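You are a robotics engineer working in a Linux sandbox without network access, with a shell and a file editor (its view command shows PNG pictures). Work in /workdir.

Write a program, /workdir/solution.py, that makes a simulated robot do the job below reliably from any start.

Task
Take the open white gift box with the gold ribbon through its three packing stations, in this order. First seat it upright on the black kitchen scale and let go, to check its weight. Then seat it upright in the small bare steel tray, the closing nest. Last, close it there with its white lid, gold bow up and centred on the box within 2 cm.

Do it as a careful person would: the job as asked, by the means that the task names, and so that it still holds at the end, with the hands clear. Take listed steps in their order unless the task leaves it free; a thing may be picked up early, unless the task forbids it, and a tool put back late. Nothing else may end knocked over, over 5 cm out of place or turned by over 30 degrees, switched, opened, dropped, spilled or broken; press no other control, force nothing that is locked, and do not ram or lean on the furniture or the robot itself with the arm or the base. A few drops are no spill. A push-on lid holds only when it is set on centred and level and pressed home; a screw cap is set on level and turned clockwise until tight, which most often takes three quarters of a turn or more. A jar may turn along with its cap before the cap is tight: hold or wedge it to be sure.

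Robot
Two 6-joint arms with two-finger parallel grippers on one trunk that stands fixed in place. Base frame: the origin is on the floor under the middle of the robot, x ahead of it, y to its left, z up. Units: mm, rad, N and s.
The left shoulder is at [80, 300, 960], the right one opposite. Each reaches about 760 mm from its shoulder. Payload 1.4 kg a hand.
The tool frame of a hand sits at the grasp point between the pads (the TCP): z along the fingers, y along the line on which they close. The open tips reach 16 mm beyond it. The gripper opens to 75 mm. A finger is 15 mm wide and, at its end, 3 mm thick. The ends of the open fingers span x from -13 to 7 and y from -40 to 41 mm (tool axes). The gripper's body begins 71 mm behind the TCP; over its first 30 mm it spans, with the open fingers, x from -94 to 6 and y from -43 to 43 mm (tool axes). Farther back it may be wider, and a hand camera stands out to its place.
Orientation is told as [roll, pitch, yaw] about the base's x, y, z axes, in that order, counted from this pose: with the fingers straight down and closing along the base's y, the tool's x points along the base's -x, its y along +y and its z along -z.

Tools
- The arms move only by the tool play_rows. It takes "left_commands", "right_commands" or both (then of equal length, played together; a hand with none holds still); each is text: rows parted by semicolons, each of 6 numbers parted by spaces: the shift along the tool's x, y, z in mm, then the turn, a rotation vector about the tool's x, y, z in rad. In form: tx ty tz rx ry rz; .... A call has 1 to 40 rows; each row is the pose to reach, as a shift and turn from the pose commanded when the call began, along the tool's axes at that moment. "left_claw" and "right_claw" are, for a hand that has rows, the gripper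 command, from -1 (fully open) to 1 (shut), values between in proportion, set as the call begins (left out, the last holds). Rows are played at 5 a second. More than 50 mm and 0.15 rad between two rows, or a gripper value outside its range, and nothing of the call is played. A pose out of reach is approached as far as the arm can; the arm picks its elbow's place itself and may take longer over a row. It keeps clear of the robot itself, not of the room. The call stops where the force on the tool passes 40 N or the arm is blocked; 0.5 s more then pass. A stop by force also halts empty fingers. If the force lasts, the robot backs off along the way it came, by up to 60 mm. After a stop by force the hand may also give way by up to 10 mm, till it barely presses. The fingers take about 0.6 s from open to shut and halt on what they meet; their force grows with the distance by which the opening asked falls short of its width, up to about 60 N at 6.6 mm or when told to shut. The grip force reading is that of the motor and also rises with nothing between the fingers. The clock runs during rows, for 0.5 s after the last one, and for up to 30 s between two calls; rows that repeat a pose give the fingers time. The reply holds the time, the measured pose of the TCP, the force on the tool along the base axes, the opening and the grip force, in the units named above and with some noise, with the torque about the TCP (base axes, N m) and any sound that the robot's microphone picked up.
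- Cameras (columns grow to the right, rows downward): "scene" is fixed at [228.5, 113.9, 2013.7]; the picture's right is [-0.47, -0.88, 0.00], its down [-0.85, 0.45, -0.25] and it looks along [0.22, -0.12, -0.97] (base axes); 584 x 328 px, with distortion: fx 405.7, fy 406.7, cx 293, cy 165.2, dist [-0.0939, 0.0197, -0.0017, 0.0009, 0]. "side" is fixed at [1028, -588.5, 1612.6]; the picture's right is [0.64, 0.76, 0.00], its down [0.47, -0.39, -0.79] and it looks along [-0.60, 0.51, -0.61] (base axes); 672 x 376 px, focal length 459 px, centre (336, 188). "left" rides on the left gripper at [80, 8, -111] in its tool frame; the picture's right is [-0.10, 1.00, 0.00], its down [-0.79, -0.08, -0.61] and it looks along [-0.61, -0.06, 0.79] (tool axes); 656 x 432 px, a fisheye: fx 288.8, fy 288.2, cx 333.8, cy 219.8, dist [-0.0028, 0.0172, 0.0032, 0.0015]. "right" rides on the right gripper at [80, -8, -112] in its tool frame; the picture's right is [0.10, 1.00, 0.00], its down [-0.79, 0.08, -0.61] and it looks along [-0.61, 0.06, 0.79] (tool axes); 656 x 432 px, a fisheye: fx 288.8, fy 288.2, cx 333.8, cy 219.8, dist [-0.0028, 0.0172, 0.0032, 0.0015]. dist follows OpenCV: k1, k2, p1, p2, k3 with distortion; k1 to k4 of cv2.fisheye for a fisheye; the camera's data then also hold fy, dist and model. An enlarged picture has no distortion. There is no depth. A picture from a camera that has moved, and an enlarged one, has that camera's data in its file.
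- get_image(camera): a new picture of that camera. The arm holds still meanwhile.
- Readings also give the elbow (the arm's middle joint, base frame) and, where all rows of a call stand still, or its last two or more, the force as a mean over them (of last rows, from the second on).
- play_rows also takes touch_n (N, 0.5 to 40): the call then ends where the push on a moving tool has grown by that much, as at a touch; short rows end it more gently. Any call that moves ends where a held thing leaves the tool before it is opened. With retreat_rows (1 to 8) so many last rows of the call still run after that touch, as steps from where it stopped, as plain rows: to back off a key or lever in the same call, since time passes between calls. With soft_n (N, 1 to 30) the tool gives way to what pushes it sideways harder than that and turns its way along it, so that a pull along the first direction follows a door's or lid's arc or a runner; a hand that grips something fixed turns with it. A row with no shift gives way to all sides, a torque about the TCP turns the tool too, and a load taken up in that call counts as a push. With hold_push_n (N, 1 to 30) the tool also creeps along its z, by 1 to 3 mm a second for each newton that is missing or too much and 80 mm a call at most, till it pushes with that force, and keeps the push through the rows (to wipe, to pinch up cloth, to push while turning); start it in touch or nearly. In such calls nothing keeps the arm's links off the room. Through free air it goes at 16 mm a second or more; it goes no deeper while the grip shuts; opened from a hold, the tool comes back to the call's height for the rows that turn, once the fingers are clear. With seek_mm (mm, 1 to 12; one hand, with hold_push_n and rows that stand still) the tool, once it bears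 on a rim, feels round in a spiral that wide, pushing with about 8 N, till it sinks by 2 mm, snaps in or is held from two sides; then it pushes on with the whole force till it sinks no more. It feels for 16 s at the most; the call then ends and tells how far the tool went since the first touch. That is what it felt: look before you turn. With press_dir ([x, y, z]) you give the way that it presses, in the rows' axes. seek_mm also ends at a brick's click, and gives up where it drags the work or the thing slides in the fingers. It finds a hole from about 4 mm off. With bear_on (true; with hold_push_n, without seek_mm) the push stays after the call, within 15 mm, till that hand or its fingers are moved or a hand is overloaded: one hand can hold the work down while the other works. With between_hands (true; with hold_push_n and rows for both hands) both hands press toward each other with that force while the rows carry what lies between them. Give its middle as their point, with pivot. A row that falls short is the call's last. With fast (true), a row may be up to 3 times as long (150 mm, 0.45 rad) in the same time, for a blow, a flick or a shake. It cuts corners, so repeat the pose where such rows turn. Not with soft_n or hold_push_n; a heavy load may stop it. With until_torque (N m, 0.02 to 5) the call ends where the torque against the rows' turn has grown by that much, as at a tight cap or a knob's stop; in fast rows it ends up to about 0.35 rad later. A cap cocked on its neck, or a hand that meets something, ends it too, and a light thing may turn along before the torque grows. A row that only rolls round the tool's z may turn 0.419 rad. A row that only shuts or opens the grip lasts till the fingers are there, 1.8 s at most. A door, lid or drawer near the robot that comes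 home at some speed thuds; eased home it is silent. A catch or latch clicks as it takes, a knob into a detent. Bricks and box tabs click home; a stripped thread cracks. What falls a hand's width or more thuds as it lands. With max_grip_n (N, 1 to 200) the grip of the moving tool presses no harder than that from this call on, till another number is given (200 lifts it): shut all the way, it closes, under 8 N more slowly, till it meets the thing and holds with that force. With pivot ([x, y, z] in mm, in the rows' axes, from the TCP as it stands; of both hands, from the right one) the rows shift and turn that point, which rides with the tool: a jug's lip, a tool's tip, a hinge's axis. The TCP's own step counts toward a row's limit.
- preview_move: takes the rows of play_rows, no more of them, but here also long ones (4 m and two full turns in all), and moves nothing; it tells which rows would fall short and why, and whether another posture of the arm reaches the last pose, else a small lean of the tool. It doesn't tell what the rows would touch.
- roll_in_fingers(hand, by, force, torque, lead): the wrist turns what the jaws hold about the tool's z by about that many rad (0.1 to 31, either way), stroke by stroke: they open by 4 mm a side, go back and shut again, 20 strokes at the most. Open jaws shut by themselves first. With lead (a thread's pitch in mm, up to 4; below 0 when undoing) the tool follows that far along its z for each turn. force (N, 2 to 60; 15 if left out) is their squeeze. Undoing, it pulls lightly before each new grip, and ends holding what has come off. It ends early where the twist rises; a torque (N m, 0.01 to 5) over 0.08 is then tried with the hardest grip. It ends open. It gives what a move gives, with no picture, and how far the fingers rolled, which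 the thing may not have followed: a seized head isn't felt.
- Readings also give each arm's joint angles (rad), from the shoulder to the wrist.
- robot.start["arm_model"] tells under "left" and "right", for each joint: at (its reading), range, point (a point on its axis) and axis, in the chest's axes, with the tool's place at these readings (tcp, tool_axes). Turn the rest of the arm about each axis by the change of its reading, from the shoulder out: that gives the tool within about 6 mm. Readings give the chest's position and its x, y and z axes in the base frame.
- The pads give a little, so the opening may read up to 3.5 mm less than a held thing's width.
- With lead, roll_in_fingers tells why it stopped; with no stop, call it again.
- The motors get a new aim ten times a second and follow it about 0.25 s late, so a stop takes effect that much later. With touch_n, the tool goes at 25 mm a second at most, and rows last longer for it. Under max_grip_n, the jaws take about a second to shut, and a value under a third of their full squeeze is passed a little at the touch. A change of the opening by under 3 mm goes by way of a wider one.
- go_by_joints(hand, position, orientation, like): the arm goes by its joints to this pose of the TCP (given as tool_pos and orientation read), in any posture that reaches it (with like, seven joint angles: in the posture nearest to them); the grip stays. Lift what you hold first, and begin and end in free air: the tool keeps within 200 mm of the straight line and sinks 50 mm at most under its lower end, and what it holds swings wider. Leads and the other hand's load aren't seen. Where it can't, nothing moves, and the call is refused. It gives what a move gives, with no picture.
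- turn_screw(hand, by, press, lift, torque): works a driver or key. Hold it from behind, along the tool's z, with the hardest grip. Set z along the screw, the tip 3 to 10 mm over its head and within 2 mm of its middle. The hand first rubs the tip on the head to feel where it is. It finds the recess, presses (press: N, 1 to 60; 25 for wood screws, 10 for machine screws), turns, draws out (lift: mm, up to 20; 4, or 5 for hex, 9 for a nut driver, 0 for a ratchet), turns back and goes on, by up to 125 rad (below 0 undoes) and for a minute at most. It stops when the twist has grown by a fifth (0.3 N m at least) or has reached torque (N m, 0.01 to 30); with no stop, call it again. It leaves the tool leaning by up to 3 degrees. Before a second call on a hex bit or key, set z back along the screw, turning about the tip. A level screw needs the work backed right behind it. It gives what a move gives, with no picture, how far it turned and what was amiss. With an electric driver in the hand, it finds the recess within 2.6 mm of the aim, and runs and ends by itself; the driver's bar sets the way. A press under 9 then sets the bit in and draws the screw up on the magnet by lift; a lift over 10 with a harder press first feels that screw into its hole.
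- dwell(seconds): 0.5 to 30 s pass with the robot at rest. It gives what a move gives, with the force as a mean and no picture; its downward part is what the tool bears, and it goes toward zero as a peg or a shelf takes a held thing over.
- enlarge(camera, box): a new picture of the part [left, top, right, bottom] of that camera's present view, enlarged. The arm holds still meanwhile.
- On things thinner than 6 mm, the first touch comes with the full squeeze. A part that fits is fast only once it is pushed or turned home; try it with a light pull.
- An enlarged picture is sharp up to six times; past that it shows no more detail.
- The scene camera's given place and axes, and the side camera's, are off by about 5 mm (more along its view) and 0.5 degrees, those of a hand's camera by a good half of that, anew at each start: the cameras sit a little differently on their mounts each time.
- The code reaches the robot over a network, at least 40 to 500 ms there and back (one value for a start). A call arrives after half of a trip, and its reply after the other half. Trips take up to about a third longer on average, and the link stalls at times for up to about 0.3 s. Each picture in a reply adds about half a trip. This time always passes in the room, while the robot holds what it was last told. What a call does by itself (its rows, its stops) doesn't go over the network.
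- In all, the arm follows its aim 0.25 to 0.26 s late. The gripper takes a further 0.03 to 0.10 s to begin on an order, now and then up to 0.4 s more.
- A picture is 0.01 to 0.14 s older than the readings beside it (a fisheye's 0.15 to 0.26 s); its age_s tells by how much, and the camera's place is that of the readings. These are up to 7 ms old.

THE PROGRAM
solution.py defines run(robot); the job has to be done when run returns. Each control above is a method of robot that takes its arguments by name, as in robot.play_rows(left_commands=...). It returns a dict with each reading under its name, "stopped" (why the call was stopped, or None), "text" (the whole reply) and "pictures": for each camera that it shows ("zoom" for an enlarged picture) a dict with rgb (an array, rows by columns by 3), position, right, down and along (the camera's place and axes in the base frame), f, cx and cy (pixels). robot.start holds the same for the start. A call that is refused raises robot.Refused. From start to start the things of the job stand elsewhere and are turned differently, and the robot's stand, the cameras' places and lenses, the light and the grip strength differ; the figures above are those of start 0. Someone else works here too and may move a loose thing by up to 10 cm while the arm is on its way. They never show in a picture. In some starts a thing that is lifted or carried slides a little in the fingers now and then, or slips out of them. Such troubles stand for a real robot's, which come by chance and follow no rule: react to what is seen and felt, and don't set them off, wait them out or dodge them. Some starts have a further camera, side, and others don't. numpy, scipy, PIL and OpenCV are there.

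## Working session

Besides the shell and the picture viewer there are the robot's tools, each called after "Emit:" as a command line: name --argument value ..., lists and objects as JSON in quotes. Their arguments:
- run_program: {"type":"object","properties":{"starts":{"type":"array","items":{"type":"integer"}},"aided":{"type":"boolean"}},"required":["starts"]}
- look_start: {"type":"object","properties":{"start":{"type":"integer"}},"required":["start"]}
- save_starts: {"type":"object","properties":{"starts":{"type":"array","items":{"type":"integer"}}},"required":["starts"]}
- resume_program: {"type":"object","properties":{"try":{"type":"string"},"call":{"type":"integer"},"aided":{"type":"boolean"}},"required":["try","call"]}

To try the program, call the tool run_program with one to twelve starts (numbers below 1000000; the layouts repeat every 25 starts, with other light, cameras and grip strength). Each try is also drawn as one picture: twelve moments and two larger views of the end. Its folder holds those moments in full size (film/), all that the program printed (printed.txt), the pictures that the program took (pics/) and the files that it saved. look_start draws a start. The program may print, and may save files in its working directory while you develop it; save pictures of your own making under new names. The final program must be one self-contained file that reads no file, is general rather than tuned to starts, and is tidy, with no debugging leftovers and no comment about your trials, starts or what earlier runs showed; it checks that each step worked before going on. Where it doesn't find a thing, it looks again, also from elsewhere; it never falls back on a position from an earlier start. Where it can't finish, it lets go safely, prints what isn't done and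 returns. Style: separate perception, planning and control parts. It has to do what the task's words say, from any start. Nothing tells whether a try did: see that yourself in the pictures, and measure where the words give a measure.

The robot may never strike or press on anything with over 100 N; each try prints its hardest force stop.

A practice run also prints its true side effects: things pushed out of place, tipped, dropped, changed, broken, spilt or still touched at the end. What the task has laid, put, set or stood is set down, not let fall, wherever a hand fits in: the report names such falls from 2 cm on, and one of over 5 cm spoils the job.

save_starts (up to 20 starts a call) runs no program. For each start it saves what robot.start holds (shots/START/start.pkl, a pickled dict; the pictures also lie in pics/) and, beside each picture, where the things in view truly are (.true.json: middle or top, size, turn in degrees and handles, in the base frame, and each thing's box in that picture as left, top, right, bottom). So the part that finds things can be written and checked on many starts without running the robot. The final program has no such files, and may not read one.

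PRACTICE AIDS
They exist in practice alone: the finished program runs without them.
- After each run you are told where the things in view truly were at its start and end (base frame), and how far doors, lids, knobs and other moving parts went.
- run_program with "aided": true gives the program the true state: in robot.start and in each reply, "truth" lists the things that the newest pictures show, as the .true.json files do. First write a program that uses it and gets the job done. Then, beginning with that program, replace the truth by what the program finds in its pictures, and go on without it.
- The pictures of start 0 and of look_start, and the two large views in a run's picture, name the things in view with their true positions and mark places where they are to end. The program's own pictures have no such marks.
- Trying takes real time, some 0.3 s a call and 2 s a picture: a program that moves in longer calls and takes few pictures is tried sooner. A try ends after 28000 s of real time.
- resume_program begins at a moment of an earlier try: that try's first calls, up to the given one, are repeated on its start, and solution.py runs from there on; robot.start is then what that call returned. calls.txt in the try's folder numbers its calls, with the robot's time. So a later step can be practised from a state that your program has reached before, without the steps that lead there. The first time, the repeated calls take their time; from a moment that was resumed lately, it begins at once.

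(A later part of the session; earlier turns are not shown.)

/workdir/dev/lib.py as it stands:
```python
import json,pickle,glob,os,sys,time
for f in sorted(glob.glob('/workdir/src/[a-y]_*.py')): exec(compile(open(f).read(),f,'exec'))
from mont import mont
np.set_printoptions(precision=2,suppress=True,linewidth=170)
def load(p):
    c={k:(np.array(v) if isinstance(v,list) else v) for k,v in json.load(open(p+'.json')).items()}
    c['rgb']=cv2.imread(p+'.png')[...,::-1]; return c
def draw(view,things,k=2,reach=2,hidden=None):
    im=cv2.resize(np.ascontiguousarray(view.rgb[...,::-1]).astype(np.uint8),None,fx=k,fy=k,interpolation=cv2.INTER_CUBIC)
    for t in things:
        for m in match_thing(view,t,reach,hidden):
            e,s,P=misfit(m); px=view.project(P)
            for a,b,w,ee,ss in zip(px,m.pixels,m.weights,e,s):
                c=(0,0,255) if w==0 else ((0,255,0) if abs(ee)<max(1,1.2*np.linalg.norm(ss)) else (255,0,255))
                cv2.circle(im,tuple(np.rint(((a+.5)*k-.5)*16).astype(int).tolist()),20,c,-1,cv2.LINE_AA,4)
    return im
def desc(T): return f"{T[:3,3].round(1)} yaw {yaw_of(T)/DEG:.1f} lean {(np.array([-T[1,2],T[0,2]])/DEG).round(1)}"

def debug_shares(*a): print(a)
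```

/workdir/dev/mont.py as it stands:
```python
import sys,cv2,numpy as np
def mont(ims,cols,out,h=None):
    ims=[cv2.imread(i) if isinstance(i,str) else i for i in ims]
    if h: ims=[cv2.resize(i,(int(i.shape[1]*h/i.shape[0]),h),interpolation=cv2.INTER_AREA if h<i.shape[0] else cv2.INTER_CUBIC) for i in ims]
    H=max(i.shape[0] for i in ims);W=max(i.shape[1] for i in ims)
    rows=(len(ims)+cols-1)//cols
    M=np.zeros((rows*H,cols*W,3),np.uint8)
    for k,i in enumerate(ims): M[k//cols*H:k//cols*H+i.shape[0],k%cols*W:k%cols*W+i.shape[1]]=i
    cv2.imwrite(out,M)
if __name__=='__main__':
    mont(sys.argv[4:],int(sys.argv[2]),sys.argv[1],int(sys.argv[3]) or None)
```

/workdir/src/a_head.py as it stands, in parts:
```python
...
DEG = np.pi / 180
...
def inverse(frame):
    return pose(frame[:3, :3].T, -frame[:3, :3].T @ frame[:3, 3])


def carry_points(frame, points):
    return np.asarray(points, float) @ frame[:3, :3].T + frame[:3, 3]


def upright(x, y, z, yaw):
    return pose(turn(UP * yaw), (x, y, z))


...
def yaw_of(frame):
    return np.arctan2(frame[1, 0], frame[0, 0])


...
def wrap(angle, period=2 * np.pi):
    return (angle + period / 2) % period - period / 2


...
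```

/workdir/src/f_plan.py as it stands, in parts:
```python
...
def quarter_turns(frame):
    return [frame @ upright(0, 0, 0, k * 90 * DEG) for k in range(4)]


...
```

```bash
cd /workdir; cut -c1-260 runs/013_start16/debug.txt | grep -v confirm | head -120
```

```text
[19] sight right scale True tries 1 [0.8  1.   0.82 0.  ]x0 shift [-1.4  2.6  3.4] twist [ 3.7 -0.5 -1.1]
[21] sight left box True tries 1 [0.97 0.85 0.82 0.  ]x0 shift [-0.9 -3.7 -8.4] twist [-0.7  2.6  2.8]
[23] sight left box True tries 1 [0.97]x0 shift [-0.1 -5.5 -8.5] twist [-0.6  2.6  2.9]
[25] sight left box True tries 1 [0.94]x0 shift [-1.2 -5.7 -8.2] twist [-0.6  1.9  2.8]
[26] at grasp box [506.  351.5 910. ] y15.2 l[-0. -0.] off [ 92.  219.9] h -18.0  | T ([504.0, 351.0, 958.0], 105.0, 0, 910.0) | lag [-1.8 -0.7  2.2] w 75.0 g [ 0. 64. 67.] 45.0
[27] gripped box [506.  351.5 910. ] y15.2 l[-0. -0.] off [ 92.  219.9] h -18.0  | T ([504.0, 353.0, 959.0], 105.0, 0, 910.0) | lag [-0.9 -0.9  1. ] w 2.5 g [-1. 64. 66.] 45.1
[30] watch box [502.  352.3 959. ] y15.1 l[-0.3  1.4] off [ 97.3 220.4] h 31.0 [1.   0.96 0.97 0.94]x1 | T ([501.0, 353.0, 1007.0], 105.0, 2, 957.0) | lag [-1.8 -1.6 -8.1] w 2.5 g [ 1. 61. 64.] 45.1
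[34] watch box [577.7 161.9 952.7] y-0.3 l[1.7 1.2] off [ 2.8 10.6] h 24.7 [1.   0.94 0.99 0.87]x1 | T ([577.0, 159.0, 1001.0], 90.0, 2, 949.0) | lag [-1.9  0.3 -4.4] w 2.5 g [-0. 53. 66.] 45.1
[37] watch box [579.5 152.  935.2] y-0.3 l[0.1 0.5] off [1.1 0.7] h 7.2 [1.   0.97 0.99 0.88]x1 | T ([578.0, 151.0, 984.0], 90.0, 1, 934.0) | lag [ -2.3   1.1 -11.9] w 2.5 g [-1. 53. 65.] 44.9
[40] watch box [582.6 151.5 928.2] y0.3 l[-0.1 -0.5] off [2.4 0.6] h 0.2 [1.   0.98 0.98 0.99]x1 | T ([580.0, 150.0, 977.0], 90.0, 0, 928.0) | lag [-1.1  0.7 -6.7] w 2.5 g [-1. 53. 65.] 44.8
[47] done box [582.3 151.6 927.4] y0.4 l[ 0.1 -0.2] off [2.4 0.7] h -0.6 [1.   0.98 0.86 0.99]x1 | T ([581.0, 150.0, 976.0], 90.0, 0, 928.0) | lag [1.7 1.  1.3] w 75.0 g [-1. 53. 65.] 44.8
[55] sight right tray True tries 1 [0.88 0.51 0.95 0.25]x0 shift [ 0.5 -2.4 -0. ] twist [ 3.   0.5 -1.2]
[57] sight left box True tries 1 [0.96 0.75 1.   0.  ]x0 shift [ 0.8  0.9 -8.8] twist [-1.5  2.2  3.8]
[59] sight left box True tries 1 [0.97]x0 shift [ 0.4 -0.7 -8.3] twist [-1.6  2.3  3.8]
[61] sight left box True tries 1 [0.96]x0 shift [-0.1  0.2 -8.6] twist [-1.   1.9  3.5]
[63] at grasp box [582.3 151.4 928. ] y0.4 l[ 0. -0.] off [ 61.8 251.4] h 14.0  | T ([581.0, 150.0, 976.0], 90.0, 0, 928.0) | lag [-1.8 -0.1  0.7] w 75.0 g [ 0. 64. 67.] 50.0
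[64] gripped box [582.3 151.4 928. ] y0.4 l[ 0. -0.] off [ 61.8 251.4] h 14.0  | T ([581.0, 152.0, 977.0], 90.0, 0, 928.0) | lag [-1.2 -0.8  2. ] w 2.5 g [ 1. 64. 68.] 50.2
[67] watch box [577.6 155.5 961. ] y0.1 l[1.1 1. ] off [ 67.2 252.2] h 47.0 [0.85 0.91 1.   0.85]x1 | T ([577.0, 153.0, 1009.0], 90.0, 1, 958.0) | lag [-4.3 -0.5 -5.1] w 2.5 g [ 2. 61. 68.] 50.1
[71] watch box [511.5 -42.4 944.5] y-26.4 l[1.7 1. ] off [ 4.  10.7] h 30.5 [0.98 0.99 0.95 0.86]x1 | T ([510.0, -46.0, 993.0], 64.0, 2, 942.0) | lag [-1.1  2.2 -4.9] w 2.5 g [ 1. 54. 70.] 50.6
[74] watch box [508.9 -53.4 925.1] y-25.9 l[0.4 0.7] off [1.3 0.9] h 11.1 [0.98 0.99 1.   0.79]x1 | T ([507.0, -56.0, 973.0], 64.0, 1, 924.0) | lag [ -2.    0.9 -13.5] w 2.5 g [ 1. 53. 71.] 50.7
[77] watch box [512.2 -57.3 921.3] y-26.4 l[-1.7 -1. ] off [4.  3.2] h 7.3 [0.97 0.99 1.   0.8 ]x1 | T ([509.0, -58.0, 970.0], 63.0, 2, 917.0) | lag [-0.9 -0.3 -2. ] w 2.5 g [ 1. 54. 71.] 50.7
[80] watch box [509.5 -54.8 926.9] y-26.1 l[-0.6 -0.4] off [0.1 1.8] h 12.9 [0.97 0.99 1.   0.82]x1 | T ([507.0, -57.0, 975.0], 64.0, 1, 925.0) | lag [-3.4  0.7 -9.4] w 2.5 g [ 1. 54. 71.] 50.8
[83] watch box [510.2 -52.7 940.5] y-26.1 l[-0.2 -0.4] off [0.2 0.6] h 26.5 [0.98 0.99 1.   0.82]x1 | T ([508.0, -55.0, 989.0], 64.0, 1, 939.0) | lag [-2.2  1.8 -3.5] w 2.5 g [ 1. 53. 70.] 50.8
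[86] watch box [510.6 -52.5 934.7] y-26.1 l[-0.2 -0.5] off [0.1 0.7] h 20.7 [0.99 0.98 1.   0.81]x1 | T ([508.0, -55.0, 983.0], 64.0, 1, 933.0) | lag [-1.9  2.7 -1.1] w 2.5 g [ 1. 53. 70.] 50.8
[89] watch box [510.6 -54.9 920.9] y-26.0 l[-0.7 -0.4] off [1.4 1.5] h 6.9 [0.98 0.99 1.   0.83]x1 | T ([508.0, -57.0, 969.0], 64.0, 1, 919.0) | lag [-1.7  2.1  1.5] w 2.5 g [ 1. 54. 70.] 50.7
[92] watch box [511.9 -56.2 920.8] y-26.3 l[-1.3 -0.5] off [3.1 2.3] h 6.8 [0.98 0.99 1.   0.81]x1 | T ([509.0, -58.0, 969.0], 64.0, 2, 918.0) | lag [-0.7  0.1 11.7] w 2.5 g [ 1. 53. 70.] 50.7
[99] done box [511.3 -56.3 917.6] y-26.3 l[-2.4  1.3] off [2.6 2.7] h 3.6 [1.   0.99 1.   0.79]x1 | T ([510.0, -57.0, 966.0], 64.0, 3, 914.0) | lag [-0.3 -1.8 -2.5] w 75.0 g [ 1. 53. 70.] 50.7
[99] TROUBLE the box does not sit right on the tray 
[107] sight left tray True tries 1 [0.87 0.96 0.76 0.31]x0 shift [ 3.6  7.5 -4.2] twist [0.6 1.8 1. ]
[109] sight right box True tries 2 [0.98 0.7  0.85 0.   1.  ]x8 shift [1.1 2.2 0.9] twist [ 3.4  1.2 -1.5]
[111] sight right box True tries 1 [0.98]x0 shift [1.6 2.  1.3] twist [ 3.4  1.1 -1.4]
[113] sight right box True tries 1 [0.96]x0 shift [1.4 2.  1.7] twist [ 3.6  0.  -1.6]
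[115] at grasp box [511.3 -56.6 917.5] y-26.2 l[-2.6  1.2] off [2.5 2.7] h 3.5  | T ([510.0, -57.0, 966.0], 64.0, 3, 914.0) | lag [-1.1 -0.5  3.2] w 75.0 g [-64.   0.  67.] 45.0
[116] gripped box [511.3 -56.6 917.5] y-26.2 l[-2.6  1.2] off [2.5 2.7] h 3.5  | T ([511.0, -57.0, 966.0], 64.0, 3, 914.0) | lag [ 0.  -0.2  3.7] w 2.5 g [-64.  -0.  66.] 44.9
[119] watch box [506.4 -58.9 967.9] y-26.3 l[-3.3  2.8] off [0.9 7. ] h 53.9 [0.96 0.94 1.   0.9 ]x1 | T ([507.0, -59.0, 1015.0], 64.0, 4, 961.0) | lag [-4.2 -2.  -1.5] w 2.5 g [-64.  -1.  66.] 45.3
[123] watch box [505.5 -54.7 947.3] y-26.0 l[-0.3  1.3] off [3.7 3.5] h 33.3 [0.99 0.96 1.   0.93]x1 | T ([504.0, -57.0, 995.0], 64.0, 1, 945.0) | lag [-2.9 -1.  -2.9] w 2.5 g [-64.  -0.  67.] 45.5
[126] watch box [509.2 -53.9 924.1] y-26.0 l[-0.1  0.4] off [0.7 1.1] h 10.1 [1.   0.97 1.   0.93]x1 | T ([507.0, -57.0, 972.0], 64.0, 0, 923.0) | lag [-3.4 -1.2 -7.4] w 2.5 g [-64.  -0.  67.] 45.5
[129] watch box [512.  -53.3 915.7] y-26.5 l[-0.  -0.7] off [2.  1.2] h 1.7 [0.99 0.96 1.   0.98]x1 | T ([509.0, -56.0, 964.0], 64.0, 1, 914.0) | lag [-2.  -1.2 -1.1] w 2.5 g [-64.  -0.  67.] 45.5
[136] done box [511.6 -53.5 914.5] y-26.4 l[-0.2 -0. ] off [1.4 0.7] h 0.5 [1.   0.93 1.   0.99]x1 | T ([509.0, -56.0, 962.0], 64.0, 0, 914.0) | lag [1.1 1.1 0.1] w 75.0 g [-64.  -0.  67.] 45.5
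[144] sight left box True tries 1 [0.9  0.98 1.   0.91]x0 shift [ 4.4  4.1 -7.2] twist [0.1 2.7 1.7]
[146] sight right lid True tries 1 [0.94 0.   0.3  0.74]x0 shift [-1.7  0.1 -8.5] twist [-0.5  2.9 -1.3]
[148] sight right lid True tries 1 [0.87]x0 shift [-0.5  0.8 -7.1] twist [ 1.2  3.  -1.2]
[150] sight right lid True tries 9 [0.69]x0 shift [ 2.6  1.5 -6.2] twist [ 1.5  2.2 -1.1]
[151] at grasp lid [ 470.7 -318.1  910. ] y45.9 l[ 0. -0.] off [104.  278.4] h -75.0  | T ([468.0, -321.0, 936.0], 46.0, 0, 910.0) | lag [ 1.3 -0.2  4.7] w 75.0 g [-5. -1. 44.] 55.0
[152] gripped lid [ 470.7 -318.1  910. ] y45.9 l[ 0. -0.] off [104.  278.4] h -75.0  | T ([466.0, -319.0, 936.0], 46.0, 0, 910.0) | lag [ 0.5 -0.5  2.4] w 16.7 g [-5. -1. 45.] 55.2
[155] watch lid [ 465.8 -315.4 1059.9] y46.5 l[-1.4  1.7] off [120.3 254.4] h 74.9 [0.93 0.96 0.98 0.95]x1 | T ([464.0, -318.0, 1084.0], 47.0, 0, 1058.0) | lag [-1.3  1.1 -0.1] w 16.7 g [-6. -3. 41.] 56.9
[159] watch lid [ 493.4  -58.7 1061.8] y63.1 l[ 3.4 -8. ] off [10.8 11.8] h 76.8 [0.91 0.83 1.   0.96]x1 | T ([488.0, -62.0, 1086.0], 63.0, 9, 1046.0) | lag [-2.4 -2.1  4.5] w 16.7 g [-9. -1. 38.] 54.8
[162] watch lid [ 497.5  -56.6 1034.4] y64.0 l[ 1.8 -5.1] off [1.2 0.5] h 49.4 [0.91 0.84 1.   0.93]x1 | T ([493.0, -60.0, 1059.0], 64.0, 5, 1024.0) | lag [-2.6 -1.3  4.7] w 16.7 g [-9. -2. 38.] 55.0
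[165] watch lid [ 510.9  -52.9 1014.1] y63.6 l[ 1.7 -4.4] off [1.  0.9] h 29.1 [0.75 0.91 1.   0.89]x1 | T ([507.0, -55.0, 1039.0], 64.0, 5, 1004.0) | lag [-2.8 -1.5  4.3] w 16.7 g [-9. -2. 38.] 55.2
[168] watch lid [ 517.8  -53.3 1005. ] y63.6 l[-2.2 -3.4] off [0.8 2.7] h 20.0 [0.78 0.92 0.15 0.91]x2 | T ([514.0, -54.0, 1032.0], 64.0, 4, 1000.0) | lag [ 1.3 -0.1 16.4] w 16.4 g [-9. -2. 39.] 58.5
[172] watch lid [ 512.   -55.1 1035.3] y63.4 l[-3.4 -0.7] off [10.1  8.3] h 50.3 [0.86 0.95 0.95 0.94]x1 | T ([510.0, -56.0, 1060.0], 64.0, 3, 1029.0) | lag [-2.5 -1.1  1.6] w 16.4 g [-9. -2. 38.] 58.7
[175] watch lid [ 501.9  -56.1 1032.8] y64.0 l[ 1.8 -5.8] off [0.4 1.8] h 47.8 [0.93 0.88 0.98 0.94]x1 | T ([497.0, -59.0, 1057.0], 64.0, 6, 1021.0) | lag [-2.  -0.4  2.5] w 16.4 g [-10.  -1.  38.] 58.6
[178] watch lid [ 503.6  -56.7 1027.8] y63.5 l[ 1.7 -5. ] off [0.8 1.1] h 42.8 [0.92 0.89 1.   0.93]x1 | T ([499.0, -60.0, 1053.0], 63.0, 6, 1017.0) | lag [-2.6 -1.5  2.9] w 16.4 g [-10.  -1.  38.] 58.6
[181] watch lid [ 516.2  -51.8 1013.4] y63.6 l[ 1.8 -5.1] off [1.4 0.6] h 28.4 [0.79 0.91 0.25 0.86]x1 | T ([512.0, -54.0, 1038.0], 64.0, 6, 1001.0) | lag [-2.9 -1.7  7.6] w 16.4 g [-10.  -2.  37.] 58.7
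[195] TROUBLE the box is not where it was [0.8  1.   0.15 0.47]x4
[205] sight left box True tries 1 [0.91 0.98 1.   0.83]x0 shift [ 4.2  4.  -7. ] twist [0.1 2.6 1.6]
[207] sight right lid True tries 1 [0.91 0.1  0.76 0.79]x0 shift [-2.5 -0.7 -8.8] twist [-0.4  2.6 -1.3]
[209] sight right lid True tries 1 [0.85]x0 shift [ 0.   0.7 -7.4] twist [ 0.9  2.9 -1.1]
[211] sight right lid True tries 9 [0.7]x0 shift [ 2.4  1.3 -6.4] twist [ 1.4  2.3 -1.2]
[212] at grasp lid [ 470.  -318.4  910. ] y47.8 l[ 0. -0.] off [ 95.2 278.9] h -75.0  | T ([467.0, -321.0, 936.0], 48.0, 0, 910.0) | lag [-1.   0.2  4.4] w 74.4 g [-5. -1. 44.] 55.0
[213] gripped lid [ 470.  -318.4  910. ] y47.8 l[ 0. -0.] off [ 95.2 278.9] h -75.0  | T ([465.0, -319.0, 936.0], 49.0, 0, 910.0) | lag [-0.7  0.2  4.3] w 16.7 g [-5.  0. 43.] 55.2
[216] watch lid [ 464.1 -315.7 1058.1] y48.9 l[-1.3  1.7] off [109.1 255.7] h 73.1 [0.94 0.94 0.98 0.95]x1 | T ([462.0, -318.0, 1083.0], 49.0, 0, 1056.0) | lag [-2.9  1.5  0.4] w 16.7 g [-5. -3. 41.] 57.0
[220] watch lid [ 498.7  -58.6 1059.9] y63.4 l[ 3.3 -7.5] off [ 9.3 10.7] h 74.9 [0.92 0.8  1.   0.95]x1 | T ([493.0, -62.0, 1084.0], 63.0, 8, 1045.0) | lag [-2.9 -1.7  2.3] w 16.7 g [-9. -1. 37.] 55.0
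[223] watch lid [ 503.9  -58.3 1036.6] y63.8 l[ 2.1 -5.8] off [1.6 0.6] h 51.6 [0.93 0.82 1.   0.94]x1 | T ([499.0, -61.0, 1061.0], 64.0, 6, 1025.0) | lag [-2.7 -2.4  4.2] w 16.7 g [-8. -1. 37.] 54.8
[226] watch lid [ 513.3  -52.5 1013.3] y63.8 l[ 1.4 -3.8] off [4.5 1.9] h 28.3 [0.72 0.92 1.   0.88]x1 | T ([510.0, -55.0, 1038.0], 64.0, 5, 1004.0) | lag [-3.9 -1.6  1.3] w 16.7 g [-9. -2. 38.] 55.3
[229] watch lid [ 523.   -52.8 1006.2] y63.8 l[-1.4 -3.6] off [1.3 2.6] h 21.2 [0.76 0.91 0.   0.83]x2 | T ([520.0, -54.0, 1033.0], 64.0, 4, 1000.0) | lag [ 0.1  0.4 15.2] w 16.4 g [-8. -2. 38.] 57.3
[233] watch lid [ 518.1  -54.2 1036.6] y63.8 l[-2.3 -1.2] off [10.7  9.5] h 51.6 [0.88 0.94 1.   0.94]x1 | T ([515.0, -55.0, 1062.0], 64.0, 2, 1032.0) | lag [-2.9 -1.6  0.7] w 16.4 g [-9. -3. 38.] 57.5
[236] watch lid [ 507.7  -57.3 1036.2] y63.8 l[ 1.9 -6.6] off [2.7 1.8] h 51.2 [0.92 0.86 1.   0.94]x1 | T ([503.0, -60.0, 1061.0], 64.0, 7, 1023.0) | lag [-3.  -1.7  3.9] w 16.4 g [-9. -2. 37.] 57.1
[239] watch lid [ 510.   -55.3 1028. ] y63.9 l[ 1.7 -4.6] off [0.5 0.2] h 43.0 [0.92 0.89 1.   0.93]x1 | T ([506.0, -58.0, 1053.0], 64.0, 6, 1018.0) | lag [-2.3 -1.5  3.2] w 16.4 g [-9. -2. 37.] 57.4
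[242] watch lid [ 522.7  -51.5 1013.3] y64.0 l[ 1.8 -5.3] off [1.2 0.8] h 28.3 [0.79 0.93 0.25 0.88]x1 | T ([518.0, -54.0, 1038.0], 64.0, 6, 1001.0) | lag [-2.5 -1.9  8. ] w 16.4 g [-9. -2. 37.] 57.5
[245] watch lid [ 529.6  -52.4 1003.7] y64.0 l[-2.5 -2.8] off [0.1 2.4] h 18.7 [0.75 0.91 0.   0.83]x2 | T ([527.0, -53.0, 1031.0], 64.0, 4, 1000.0) | lag [ 3.1 -0.1 20.2] w 16.4 g [-8. -2. 39.] 61.2
[249] watch lid [ 520.9  -53.6 1038.7] y64.1 l[-3.8  0.7] off [9.9 9.9] h 53.7 [0.91 0.95 0.48 0.94]x1 | T ([519.0, -54.0, 1063.0], 64.0, 3, 1032.0) | lag [-2.8 -1.   0.9] w 16.4 g [-9. -2. 37.] 61.4
[252] watch lid [ 512.9  -57.5 1035. ] y64.0 l[ 1.9 -5.6] off [3.2 0.3] h 50.0 [0.93 0.91 1.   0.94]x1 | T ([508.0, -60.0, 1060.0], 64.0, 6, 1023.0) | lag [-2.  -2.7  3.5] w 16.4 g [-9. -1. 37.] 61.3
[255] watch lid [ 513.7  -53.7 1030.2] y63.7 l[ 1.9 -5.2] off [0.4 1.3] h 45.2 [0.91 0.9  1.   0.93]x1 | T ([509.0, -57.0, 1055.0], 64.0, 6, 1019.0) | lag [-3.  -1.4  5.3] w 16.4 g [-9. -1. 37.] 61.3
[258] watch lid [ 525.1  -49.9 1013. ] y64.1 l[ 1.7 -5.3] off [2.8 1.2] h 28.0 [0.79 0.92 0.22 0.86]x1 | T ([521.0, -52.0, 1037.0], 64.0, 6, 1001.0) | lag [-4.2 -1.5  7.1] w 16.4 g [-9. -2. 36.] 61.4
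[261] watch lid [ 536.1  -49.6 1006.5] y64.1 l[-0.4 -3.7] off [2.1 2.9] h 21.5 [0.81 0.97 0.9  0.7 ]x2 | T ([533.0, -51.0, 1033.0], 64.0, 5, 1000.0) | lag [ 3.4  0.7 22.2] w 16.4 g [-9. -2. 38.] 63.0
[265] watch lid [ 528.   -51.6 1035.6] y64.1 l[-1.9  0.2] off [11.2  7.8] h 50.6 [0.88 0.92 1.   0.92]x1 | T ([526.0, -52.0, 1061.0], 64.0, 1, 1032.0) | lag [-2.1 -0.5 -0.1] w 16.4 g [-9. -2. 38.] 63.3
[268] watch lid [ 515.9  -53.3 1034.9] y64.4 l[ 1.8 -5.3] off [0.5 0.6] h 49.9 [0.92 0.91 1.   0.91]x1 | T ([511.0, -56.0, 1060.0], 64.0, 6, 1024.0) | lag [-2.9 -1.9  3.3] w 16.4 g [-9. -1. 37.] 63.2
[271] watch lid [ 528.5  -48.  1015.7] y64.3 l[ 1.9 -5. ] off [0.4 0.2] h 30.7 [0.8  0.92 1.   0.92]x1 | T ([524.0, -51.0, 1041.0], 64.0, 6, 1005.0) | lag [-2.6 -1.4  4.3] w 16.4 g [-10.  -2.  37.] 63.3
[274] watch lid [ 535.5  -47.  1009.5] y64.4 l[ 1.3 -4.5] off [1.1 3.2] h 24.5 [0.68 0.89 0.98 0.91]x2 | T ([532.0, -49.0, 1037.0], 64.0, 5, 1001.0) | lag [ 1.  -0.5 18.9] w 16.4 g [-9. -2. 38.] 63.5
[278] watch lid [ 528.2  -48.5 1032.8] y64.3 l[ 0.2 -1.2] off [7.4 6.3] h 47.8 [0.89 0.91 1.   0.93]x1 | T ([526.0, -50.0, 1058.0], 64.0, 2, 1029.0) | lag [-3.8 -2.2 -0.4] w 16.4 g [-10.  -2.  38.] 63.7
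[281] watch lid [ 519.6  -51.4 1036. ] y64.3 l[ 2.2 -5.5] off [2.4 1.3] h 51.0 [0.92 0.89 1.   0.94]x1 | T ([515.0, -54.0, 1061.0], 64.0, 6, 1024.0) | lag [-1.8 -1.8  4.2] w 16.4 g [-10.  -1.  37.] 63.6
[284] watch lid [ 521.7  -49.9 1028.5] y64.1 l[ 1.6 -5.2] off [0.3 0.5] h 43.5 [0.93 0.93 1.   0.94]x1 | T ([517.0, -53.0, 1053.0], 64.0, 6, 1017.0) | lag [-2.3 -2.3  4. ] w 16.4 g [-10.  -2.  37.] 63.7
[287] watch lid [ 534.1  -45.4 1011.7] y64.0 l[ 2.  -5.4] off [1.6 2.3] h 26.7 [0.8  0.89 0.99 0.84]x1 | T ([530.0, -48.0, 1038.0], 64.0, 7, 1001.0) | lag [-3.5 -2.2  8.3] w 16.4 g [-9. -1. 38.] 63.6
[290] watch lid [ 541.9  -43.9 1008.4] y64.4 l[ 0.3 -3.8] off [0.6 3.5] h 23.4 [0.79 0.88 0.88 0.9 ]x2 | T ([538.0, -46.0, 1036.0], 64.0, 4, 1002.0) | lag [ 2.7 -1.  24.7] w 16.4 g [-9. -2. 38.] 64.3
[294] watch lid [ 534.   -44.  1034.5] y64.5 l[-0.7  0.2] off [6.1 7. ] h 49.5 [0.9  0.9  1.   0.94]x1 | T ([532.0, -45.0, 1060.0], 64.0, 0, 1033.0) | lag [-2.6 -0.7  0.6] w 16.4 g [-9. -2. 38.] 64.5
[297] watch lid [ 526.   -47.2 1034.3] y64.7 l[ 2.1 -5. ] off [0.1 0.3] h 49.3 [0.94 0.9  0.99 0.94]x1 | T ([522.0, -50.0, 1059.0], 65.0, 6, 1023.0) | lag [-2.6 -1.8  2.9] w 16.4 g [-10.  -1.  37.] 64.4
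[307] TROUBLE the lid does not go down onto the box 
[314] TROUBLE the box is no longer seated in the tray 
[321] sight left tray False tries 9 [0.5  0.99 0.89 0.73]x0 shift [ 4.6  2.5 -6.1] twist [0.6 2.6 2. ]
[321] TROUBLE the left hand does not see the tray where it was 
[329] sight left tray False tries 9 [0.52 1.   0.88 0.77]x0 shift [ 4.6  2.5 -6.1] twist [0.6 2.6 2. ]
[329] TROUBLE the left hand does not see the tray where it was 
[337] sight left tray False tries 9 [0.5  0.99 0.88 0.77]x0 shift [ 4.6  2.5 -6.1] twist [0.6 2.6 2. ]
[337] TROUBLE the left hand does not see the tray where it was 
[345] sight left tray False tries 9 [0.52 0.99 0.9  0.78]x0 shift [ 4.6  2.5 -6.1] twist [0.6 2.6 2. ]
[345] TROUBLE the left hand does not see the tray where it was 
[353] sight left tray False tries 9 [0.45 1.   0.89 0.75]x0 shift [ 4.6  2.5 -6.1] twist [0.6 2.6 2. ]
[353] TROUBLE the left hand does not see the tray where it was 
[361] sight left tray False tries 9 [0.55 1.   0.89 0.74]x0 shift [ 4.6  2.5 -6.1] twist [0.6 2.6 2. ]
[361] TROUBLE the left hand does not see the tray where it was 
[369] sight left tray False tries 9 [0.5  0.99 0.88 0.77]x0 shift [ 4.6  2.5 -6.1] twist [0.6 2.6 2. ]
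[369] TROUBLE the left hand does not see the tray where it was 
[377] sight left tray False tries 9 [0.55 0.99 0.89 0.74]x0 shift [ 4.6  2.5 -6.1] twist [0.6 2.6 2. ]
[377] TROUBLE the left hand does not see the tray where it was 
[377] real time 1196
```

```bash
cd /workdir; python3 dev/mont.py v/m.png 3 400 runs/013_start14/fit_019.jpg runs/013_start16/fit_321.jpg runs/013_start16/fit_165.jpg runs/013_start16/fit_168.jpg runs/013_start16/fit_167.jpg runs/013_start16/fit_164.jpg; cat dev/t12.py; for s in 11 9 13 12; do echo $s; grep 'watch lid\|done lid' runs/013_start$s/debug.txt | sed 's/  */ /g; s/watch //' | cut -c1-170 | tail -n +3; done
```

```text
from lib import *
rows=[]
for run in sorted(glob.glob('runs/01[1-9]_start*')) if len(sys.argv)<2 else sys.argv[1:]:
    F=pickle.load(open(run+'/fits.pkl','rb')); seq={}
    for f in F:
        p=f['pairs']
        if len(p)==4 and [q[3] for q in p]==['lid_edges']*2+['box_edges']*2:
            n=p[1][0]; sc=sum(f['result'])
            if n not in seq or sc>seq[n][0]+0.05: seq[n]=(sc,f['after'][p[0][2]][0],f['after'][p[2][2]][0],f['after'][p[1][1]][0],f['after'][p[0][1]][0])
    ns=sorted(seq)
    for a,b in zip(ns,ns[1:]):
        def rel(k):
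            _,L,B,C,S=seq[k]; d=inverse(B)@L
            return d[:3,3],wrap(yaw_of(d),90*DEG)/DEG,tilt_of(L)/DEG
        (pa,ya,ta),(pb,yb,tb)=rel(a),rel(b)
        if b-a==3 and 97<pa[2]<113 and pb[2]<pa[2]-1.5 and np.abs(pa[:2]).max()<2.2 and (pb[2]<95 or tb>1):
            B,C,S=seq[a][2:]
            w=unit(carry_points(inverse(B),C[:3,3])[:2]); s=carry_points(inverse(B),S[:3,3]); s=s[:2]/s[2]
            print(run[5:],a,'OK ' if pb[2]<95 else 'BLK','before',pa,f'{ya:.1f} t{ta:.1f}','after',pb,f'{yb:.1f} t{tb:.1f}','watcher',w,'scene',s)
11
[122] lid [ 579.3 -78.3 1034.6] y-177.0 l[ 4. -3.6] off [1.2 1.7] h 49.6 [0.95 0.85 0.83 0.93]x1 | T ([578.0, -79.0, 1059.0], 3.0, 6, 1023.0) | lag [-1.2 -3.7 5.6] w 15.1
[125] lid [ 589.6 -66.1 1013.7] y-177.2 l[ 4. -3.8] off [1.3 0.4] h 28.7 [0.79 0.86 0.71 0.88]x1 | T ([588.0, -67.0, 1038.0], 3.0, 6, 1002.0) | lag [-1.8 -3.2 4.7] w 15.1
[128] lid [590.8 -65.5 990.4] y-177.2 l[ 1.4 -0.5] off [0.2 0.8] h 5.4 [0.74 0.9 0.35 0.79]x1 | T ([590.0, -65.0, 1014.0], 3.0, 2, 985.0) | lag [-1.2 -1.9 0.5] w 15.1 g [
[131] lid [592.3 -66.5 987.1] y-176.8 l[-0.4 -0.6] off [0.8 0.8] h 2.1 [0.67 0.87 0.45 0.76]x1 | T ([592.0, -65.0, 1011.0], 3.0, 1, 984.0) | lag [-0.4 -1.7 7.9] w 15.1 g 
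[137] done lid [592.6 -66.5 986.2] y-176.8 l[-0.7 -0. ] off [0.6 0.9] h 1.2 [0.83 0.88 0.83 0.76]x1 | T ([592.0, -65.0, 1011.0], 3.0, 0, 985.0) | lag [ 0.9 -0.8 -3.2] w 7
9
[118] lid [ 561.9 -50.4 1027.3] y169.8 l[ 2.4 -3.8] off [4.3 3.8] h 42.3 [0.96 0.88 0.98 0.83]x1 | T ([562.0, -52.0, 1052.0], 170.0, 4, 1018.0) | lag [-2.6 -3.2 -2.6] w 1
[121] lid [ 567.3 -46.9 1030.5] y169.7 l[ 3.5 -4.9] off [1.9 2.6] h 45.5 [0.95 0.89 0.98 0.82]x1 | T ([567.0, -49.0, 1055.0], 170.0, 6, 1019.0) | lag [-0.8 -2.7 2.9] w 16
[124] lid [ 566.7 -48.1 1030.2] y170.0 l[ 3.5 -4.8] off [1.5 1.2] h 45.2 [0.92 0.89 0.99 0.83]x1 | T ([566.0, -50.0, 1054.0], 170.0, 6, 1019.0) | lag [-2.2 -2.7 3.3] w 16
[127] lid [ 576.1 -41.9 1010.8] y169.6 l[ 2.9 -4.4] off [3.1 2.9] h 25.8 [0.86 0.9 0.88 0.74]x1 | T ([576.0, -44.0, 1034.0], 170.0, 5, 999.0) | lag [-2.4 -3.5 2.9] w 16.6
[130] lid [578.8 -40.6 988.2] y169.8 l[ 0.1 -0.3] off [1.7 0.5] h 3.2 [0.8 0.91 0.5 0.62]x4 | T ([581.0, -41.0, 1013.0], 170.0, 1, 985.0) | lag [-0.6 -2.6 1. ] w 16.6 g [
[133] lid [580.4 -40.4 986.4] y170.0 l[-0.4 -0.4] off [0.8 1. ] h 1.4 [0.81 0.9 0.48 0.61]x4 | T ([582.0, -41.0, 1011.0], 170.0, 0, 984.0) | lag [-0.3 -2.1 7.5] w 16.6 g 
[140] done lid [580.6 -42.3 986.6] y169.9 l[-0.7 -0.3] off [0.9 1.6] h 1.6 [0.86 0.89 0.55 0.62]x4 | T ([582.0, -43.0, 1011.0], 170.0, 0, 985.0) | lag [ 0.4 -0.9 -0.5] w 
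13
[116] lid [ 506.2 -19.1 1035. ] y32.6 l[-0.8 -5.3] off [0.8 2.9] h 50.0 [0.74 0.95 0.28 0.99]x1 | T ([513.0, -20.0, 1060.0], 33.0, 5, 1025.0) | lag [-1.3 -0. 1.4] w 16.3 
[119] lid [ 509.6 -21.3 1035.3] y33.1 l[-0.7 -6. ] off [3.5 4.2] h 50.3 [0.89 0.94 0. 1. ]x1 | T ([516.0, -22.0, 1060.0], 33.0, 6, 1025.0) | lag [-1.7 -0.5 6.5] w 16.3 g 
[122] lid [ 508.3 -20.2 1029.8] y32.9 l[-0.9 -5.6] off [1.1 1.1] h 44.8 [0.83 0.95 0. 1. ]x1 | T ([515.0, -20.0, 1054.0], 33.0, 5, 1020.0) | lag [-2.5 0.8 3.6] w 16.3 g [
[125] lid [ 519.5 -24.8 1010.6] y33.2 l[-0.8 -5.1] off [1.8 2.7] h 25.6 [0.89 0.95 0. 0.95]x1 | T ([527.0, -25.0, 1035.0], 33.0, 5, 1000.0) | lag [-4. 0.1 4. ] w 16.3 g [
[128] lid [521.4 -24.2 989.5] y33.0 l[-0.4 -0.7] off [1.6 0.8] h 4.5 [0.92 0.96 0. 0.72]x1 | T ([530.0, -25.0, 1013.0], 33.0, 1, 987.0) | lag [-2.4 0.5 1.6] w 16.3 g [-5.
[131] lid [522.7 -23.7 986.9] y32.6 l[ 0.4 -0.4] off [1.7 1.1] h 1.9 [0.99 1. 0. 0.7 ]x4 | T ([532.0, -24.0, 1011.0], 32.0, 1, 984.0) | lag [-0.7 0.3 8.7] w 16.3 g [-5. 1
[137] done lid [522.6 -23.9 987.6] y32.1 l[-0.5 -0.2] off [1.3 0.1] h 2.6 [0.93 0.96 0. 0.7 ]x2 | T ([532.0, -24.0, 1011.0], 32.0, 0, 985.0) | lag [ 1.1 -0.3 -0.2] w 75.0
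12
[116] lid [ 543.5 -48.1 1032.2] y1.2 l[ 5.2 -4. ] off [1.7 2.3] h 47.2 [0.93 0.91 0.97 0.92]x1 | T ([541.0, -46.0, 1056.0], -179.0, 7, 1019.0) | lag [-1.8 -2.3 2. ] w 16.
[119] lid [ 547.2 -45.9 1030. ] y2.0 l[ 3.8 -4. ] off [0.2 1.1] h 45.0 [0.87 0.91 0.95 0.9 ]x1 | T ([545.0, -43.0, 1054.0], -178.0, 6, 1018.0) | lag [-1.4 -2.3 3.8] w 16.
[122] lid [ 554. -36.5 1008.8] y1.9 l[ 3.9 -3.2] off [1.9 3.3] h 23.8 [0.91 0.85 0. 0.83]x1 | T ([552.0, -34.0, 1033.0], -179.0, 6, 997.0) | lag [-2.7 -2.8 2.4] w 16.8 g 
[125] lid [555.3 -36.1 990.1] y1.8 l[ 1.1 -0.6] off [0.7 0.2] h 5.1 [0.92 0.87 0. 0.8 ]x1 | T ([555.0, -32.0, 1014.0], -179.0, 2, 985.0) | lag [-1.4 -1.2 2. ] w 16.8 g [-
[128] lid [556.1 -36.7 987.1] y2.0 l[-0.2 -0.2] off [0.2 0.5] h 2.1 [0.91 0.88 0. 0.78]x1 | T ([556.0, -32.0, 1011.0], -179.0, 0, 984.0) | lag [-0.5 -1. 9.1] w 16.8 g [-3
[134] done lid [556.3 -36.8 987. ] y2.0 l[-0.4 -0.2] off [0.2 0.2] h 2.0 [0.94 0.87 0. 0.77]x1 | T ([556.0, -32.0, 1011.0], -179.0, 0, 985.0) | lag [-0. -0.5 -2.3] w 74.9
```

View /workdir/v/m.png

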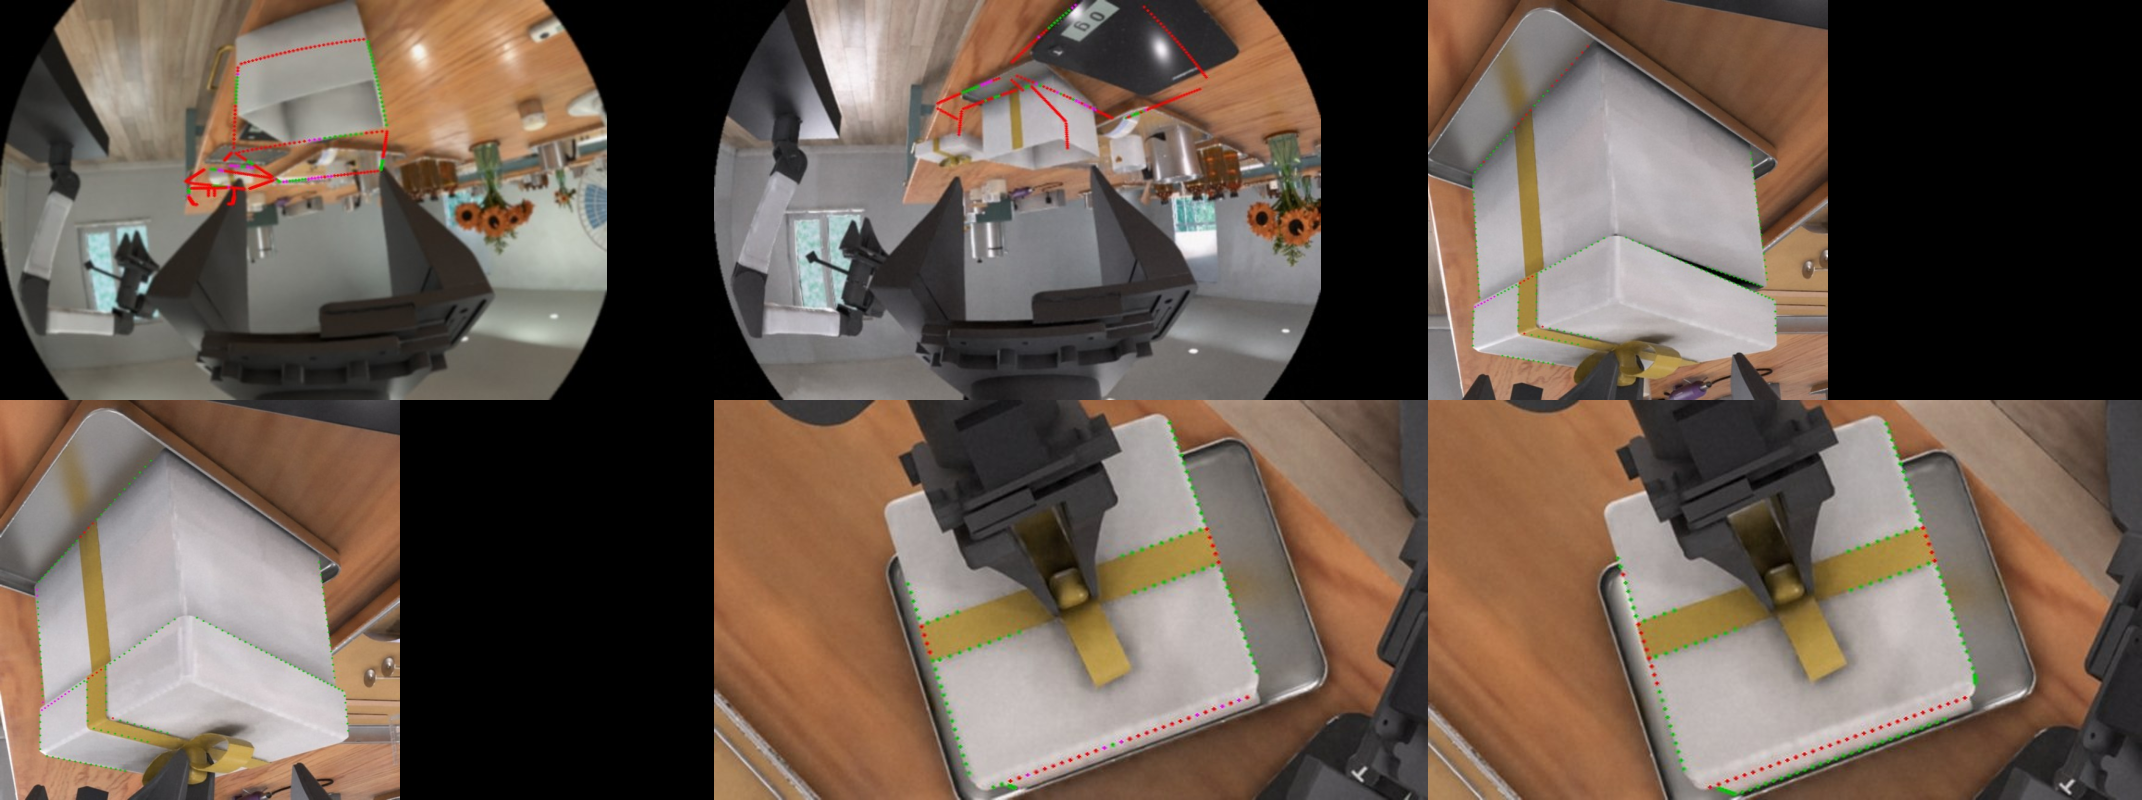

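```bash
cd /workdir; cat > dev/t13.py <<'E'
from lib import *
# relative pose of lid to box at each watch, in the box's axes turned so that the low corner is (-,-)
for run in sys.argv[1:]:
    F=pickle.load(open('runs/'+run+'/fits.pkl','rb')); seq={}
    for f in F:
        p=f['pairs']
        if len(p)==4 and [q[3] for q in p]==['lid_edges']*2+['box_edges']*2:
            n=p[1][0]; sc=sum(f['result'])
            if n not in seq or sc>seq[n][0]+0.05: seq[n]=(sc,f['after'][p[0][2]][0],f['after'][p[2][2]][0],f['after'][p[1][1]][0])
    print(run); q=None
    for n in sorted(seq):
        _,L,B,C=seq[n]
        if np.linalg.norm(L[:2,3]-B[:2,3])>40: continue
        if q is None:
            q=max(range(4),key=lambda k:-(inverse(B@upright(0,0,0,k*90*DEG))@L)[:2,2].sum()); B0=B@upright(0,0,0,q*90*DEG); yaw0=yaw_of(B0)
            print(' axes yaw',round(yaw0/DEG),'watcher',carry_points(inverse(B0),C[:3,3]).round())
        B=min(quarter_turns(B),key=lambda o:abs(wrap(yaw_of(o)-yaw0)))
        d=inverse(B)@L; d=min(quarter_turns(d),key=lambda o:abs(yaw_of(o)))
        z=carry_points(d,[(-67,-67,0),(67,-67,0),(-67,67,0),(67,67,0)])[:,2]-97
        print(f' {n} rel',d[:2,3].round(1),f'yaw {np.arctan2(d[1,0]-d[0,1],d[0,0]+d[1,1])/DEG:.1f}','corners z',z.round(1),'box moved',(inverse(B0)@B)[:2,3].round(1),f'{(yaw_of(B)-yaw0)/DEG:.1f}')
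E
python3 dev/t13.py 013_start16 013_start11 013_start9 013_start13 013_start12
```

```text
013_start16
 axes yaw -26 watcher [-213.  213.  202.]
 159 rel [-13.6 -13.1] yaw -0.9 corners z [36.6 49.6 52.1 65.1] box moved [0. 0.] 0.0
 162 rel [-10.6  -9.6] yaw 0.3 corners z [14.4 23.4 23.5 32.5] box moved [-0.1  0.1] -0.0
 165 rel [-0.5 -0.3] yaw 0.0 corners z [-4.7  2.7  3.5 10.9] box moved [0.1 0.2] -0.1
 168 rel [ 1.7 -0. ] yaw 0.2 corners z [-10.2  -0.8 -11.2  -1.9] box moved [4.2 2.6] -0.2
 172 rel [-0.5 -2.1] yaw -0.1 corners z [25.  29.9 18.6 23.6] box moved [2.  0.4] -0.1
 175 rel [-8.8 -7.4] yaw 0.3 corners z [11.7 22.1 21.4 31.8] box moved [1.8 0.4] -0.1
 178 rel [-6.9 -7.3] yaw -0.2 corners z [ 8.  16.7 16.9 25.6] box moved [1.7 0.5] -0.1
 181 rel [-0.2  0.6] yaw -0.4 corners z [-6.6  2.3  2.5 11.3] box moved [4.  2.6] 0.2
 184 rel [-2.8  3.4] yaw 0.6 corners z [ -6.7   2.4 -11.3  -2.1] box moved [14.2  1.5] -0.3
 220 rel [-13.9 -13. ] yaw -0.7 corners z [35.5 47.6 50.2 62.3] box moved [5.1 2.3] 0.2
 223 rel [ -9.4 -10.5] yaw -0.2 corners z [15.4 25.3 25.9 35.7] box moved [5.  2.4] 0.1
 226 rel [-3.5 -0.9] yaw -0.0 corners z [-4.4  2.1  2.5  9.1] box moved [5.  2.2] 0.1
 229 rel [1.4 0.4] yaw 0.2 corners z [-9.6 -0.7 -8.8  0.1] box moved [9.  4.9] -0.0
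 233 rel [-0.4 -1.7] yaw 0.1 corners z [25.  29.8 21.4 26.2] box moved [7.  3.6] 0.1
 236 rel [-8.2 -9.2] yaw -0.2 corners z [13.8 25.6 24.7 36.5] box moved [6.8 3.7] 0.1
 239 rel [-6.9 -6.4] yaw -0.0 corners z [ 8.9 16.8 17.2 25.1] box moved [6.7 3.7] 0.2
 242 rel [-0.   0.4] yaw -0.3 corners z [-7.   2.3  2.4 11.7] box moved [9.5 6. ] 0.5
 245 rel [2.1 0.1] yaw 0.1 corners z [-10.4  -1.8 -12.8  -4.3] box moved [14.   8.6] 0.2
 249 rel [-2.2 -2.4] yaw 0.3 corners z [30.9 33.2 22.1 24.4] box moved [11.   6.1] 0.2
 252 rel [ -6.9 -10.2] yaw -0.0 corners z [14.3 24.  24.  33.7] box moved [10.2  6.9] 0.2
 255 rel [-7.6 -6.6] yaw -0.2 corners z [10.1 19.  19.4 28.3] box moved [10.  7.] 0.2
 258 rel [-1.4  0.2] yaw -0.3 corners z [-7.2  2.1  1.8 11.2] box moved [12.4  8.6] 0.6
 261 rel [4.2 0.1] yaw -0.3 corners z [-10.   -1.9  -7.2   0.9] box moved [16.5 13.9] 0.7
 265 rel [ 0.5 -2.7] yaw -0.1 corners z [26.  27.4 21.8 23.3] box moved [13.8 11.4] 0.6
 268 rel [-9.5 -9.4] yaw 0.0 corners z [14.7 23.9 23.9 33.1] box moved [13.6 11.2] 0.5
 271 rel [-0.7 -0.2] yaw -0.0 corners z [-4.1  4.5  4.9 13.5] box moved [13.9 12.2] 0.6
 274 rel [ 1.8 -0.3] yaw -0.0 corners z [-9.2 -1.1 -1.8  6.2] box moved [17.2 16.4] 0.7
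 278 rel [-1.7 -2.9] yaw 0.1 corners z [19.7 22.1 21.4 23.8] box moved [14.8 14.4] 0.5
 281 rel [-8.1 -9.3] yaw -0.0 corners z [15.3 24.5 25.4 34.7] box moved [14.7 14.4] 0.5
 284 rel [-6.9 -7.1] yaw -0.1 corners z [ 8.4 17.7 17.2 26.5] box moved [14.7 14.5] 0.5
 287 rel [ 0.4 -0.3] yaw -0.3 corners z [-8.8  0.4  0.9 10.1] box moved [16.6 17.1] 0.5
 290 rel [ 2.4 -0.3] yaw 0.1 corners z [-8.7 -1.1 -4.2  3.4] box moved [21. 22.] 0.6
 294 rel [-4. -3.] yaw -0.0 corners z [24.3 24.5 22.6 22.8] box moved [20.2 21.1] 0.8
 297 rel [-9.7 -9.4] yaw 0.0 corners z [14.4 22.8 23.9 32.3] box moved [20.2 21.2] 0.9
013_start11
 axes yaw 3 watcher [-176.  346.  203.]
 119 rel [-12.2 -21.5] yaw 1.0 corners z [34.7 44.  44.1 53.4] box moved [0. 0.] 0.0
 122 rel [-10.7 -11.2] yaw 0.3 corners z [14.7 23.6 23.6 32.5] box moved [0.1 0.1] 0.0
 125 rel [-0.5  0.9] yaw -0.1 corners z [-6.4  2.9  2.5 11.8] box moved [ 0.8 -0.4] 0.2
 128 rel [-0.1  0.6] yaw -0.1 corners z [-22.9 -21.7 -19.6 -18.4] box moved [1.6 0.4] 0.0
 131 rel [ 0.5 -0.5] yaw 0.3 corners z [-24.1 -22.7 -25.1 -23.8] box moved [2.4 0.5] 0.1
 137 rel [ 0.3 -0.6] yaw 0.3 corners z [-24.  -24.  -25.6 -25.6] box moved [2.9 0.5] 0.1
013_start9
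 axes yaw -10 watcher [-239.  317.  204.]
 115 rel [ -9.  -24.5] yaw -0.5 corners z [30.9 48.4 37.2 54.7] box moved [0. 0.] 0.0
 118 rel [-10.3  -9.6] yaw 0.1 corners z [ 8.8 16.6 16.  23.7] box moved [0.1 0.1] -0.0
 121 rel [-6.  -5.3] yaw -0.1 corners z [ 9.5 19.4 19.5 29.4] box moved [0.4 0.2] 0.2
 124 rel [-6.3 -6.5] yaw 0.2 corners z [ 9.3 19.1 19.2 29. ] box moved [0.4 0.2] 0.3
 127 rel [-0.4 -0.1] yaw -0.5 corners z [-9.  -0.1 -0.4  8.6] box moved [2.6 1.5] 0.4
 130 rel [-1.3  0.1] yaw -0.3 corners z [-23.4 -22.7 -23.  -22.3] box moved [6. 3.] 0.4
 133 rel [-0.4  0.5] yaw -0.4 corners z [-24.8 -23.7 -25.4 -24.4] box moved [6.6 3. ] 0.6
 140 rel [-0.2 -1. ] yaw -0.6 corners z [-24.1 -23.2 -25.6 -24.6] box moved [7.  2.8] 0.7
013_start13
 axes yaw -57 watcher [-340.   14.  204.]
 113 rel [ -8.8 -19.6] yaw 0.7 corners z [31.2 45.5 35.9 50.3] box moved [0. 0.] 0.0
 116 rel [-10.4  -7.4] yaw -0.3 corners z [15.1 23.4 24.6 32.8] box moved [0.1 0.3] 0.1
 119 rel [-6.8 -6. ] yaw 0.1 corners z [14.4 23.4 25.1 34.2] box moved [0.2 0.6] 0.1
 122 rel [-8.4 -6.4] yaw -0.1 corners z [ 9.4 18.2 19.3 28.1] box moved [0.2 0.5] 0.1
 125 rel [ 0.8 -0.2] yaw 0.3 corners z [-8.8 -0.8  0.1  8.1] box moved [1.  1.1] 0.1
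 128 rel [1.  0.3] yaw 0.5 corners z [-22.8 -21.2 -21.8 -20.2] box moved [1.3 2.6] -0.3
 131 rel [1.3 0.7] yaw 0.4 corners z [-24.5 -24.8 -23.4 -23.6] box moved [1.3 3.5] -0.4
 137 rel [1.2 0. ] yaw -0.0 corners z [-23.9 -22.7 -24.1 -22.8] box moved [1.5 4. ] -0.6
013_start12
 axes yaw -88 watcher [-300. -162.  206.]
 113 rel [ 24.7 -15.3] yaw 0.2 corners z [40.  45.6 51.5 57.1] box moved [0. 0.] 0.0
 116 rel [  9.6 -10.5] yaw -0.4 corners z [22.4 10.5 32.  20. ] box moved [0.1 0. ] 0.0
 119 rel [ 7.6 -6.5] yaw 0.1 corners z [18.5  9.9 28.2 19.6] box moved [-0.  -0.2] 0.2
 122 rel [-1.1 -0.2] yaw 0.0 corners z [ -1.7 -10.6   6.1  -2.8] box moved [-0.4  0.7] 0.2
 125 rel [-0.6 -0.1] yaw -0.1 corners z [-20.4 -22.9 -18.9 -21.3] box moved [-1.3  1.8] 0.1
 128 rel [-0.1  0.4] yaw 0.1 corners z [-24.3 -23.8 -23.9 -23.4] box moved [-1.2  2.1] 0.0
 134 rel [0.1 0.1] yaw 0.1 corners z [-24.6 -23.7 -24.2 -23.4] box moved [-1.2  2.7] 0.1
```

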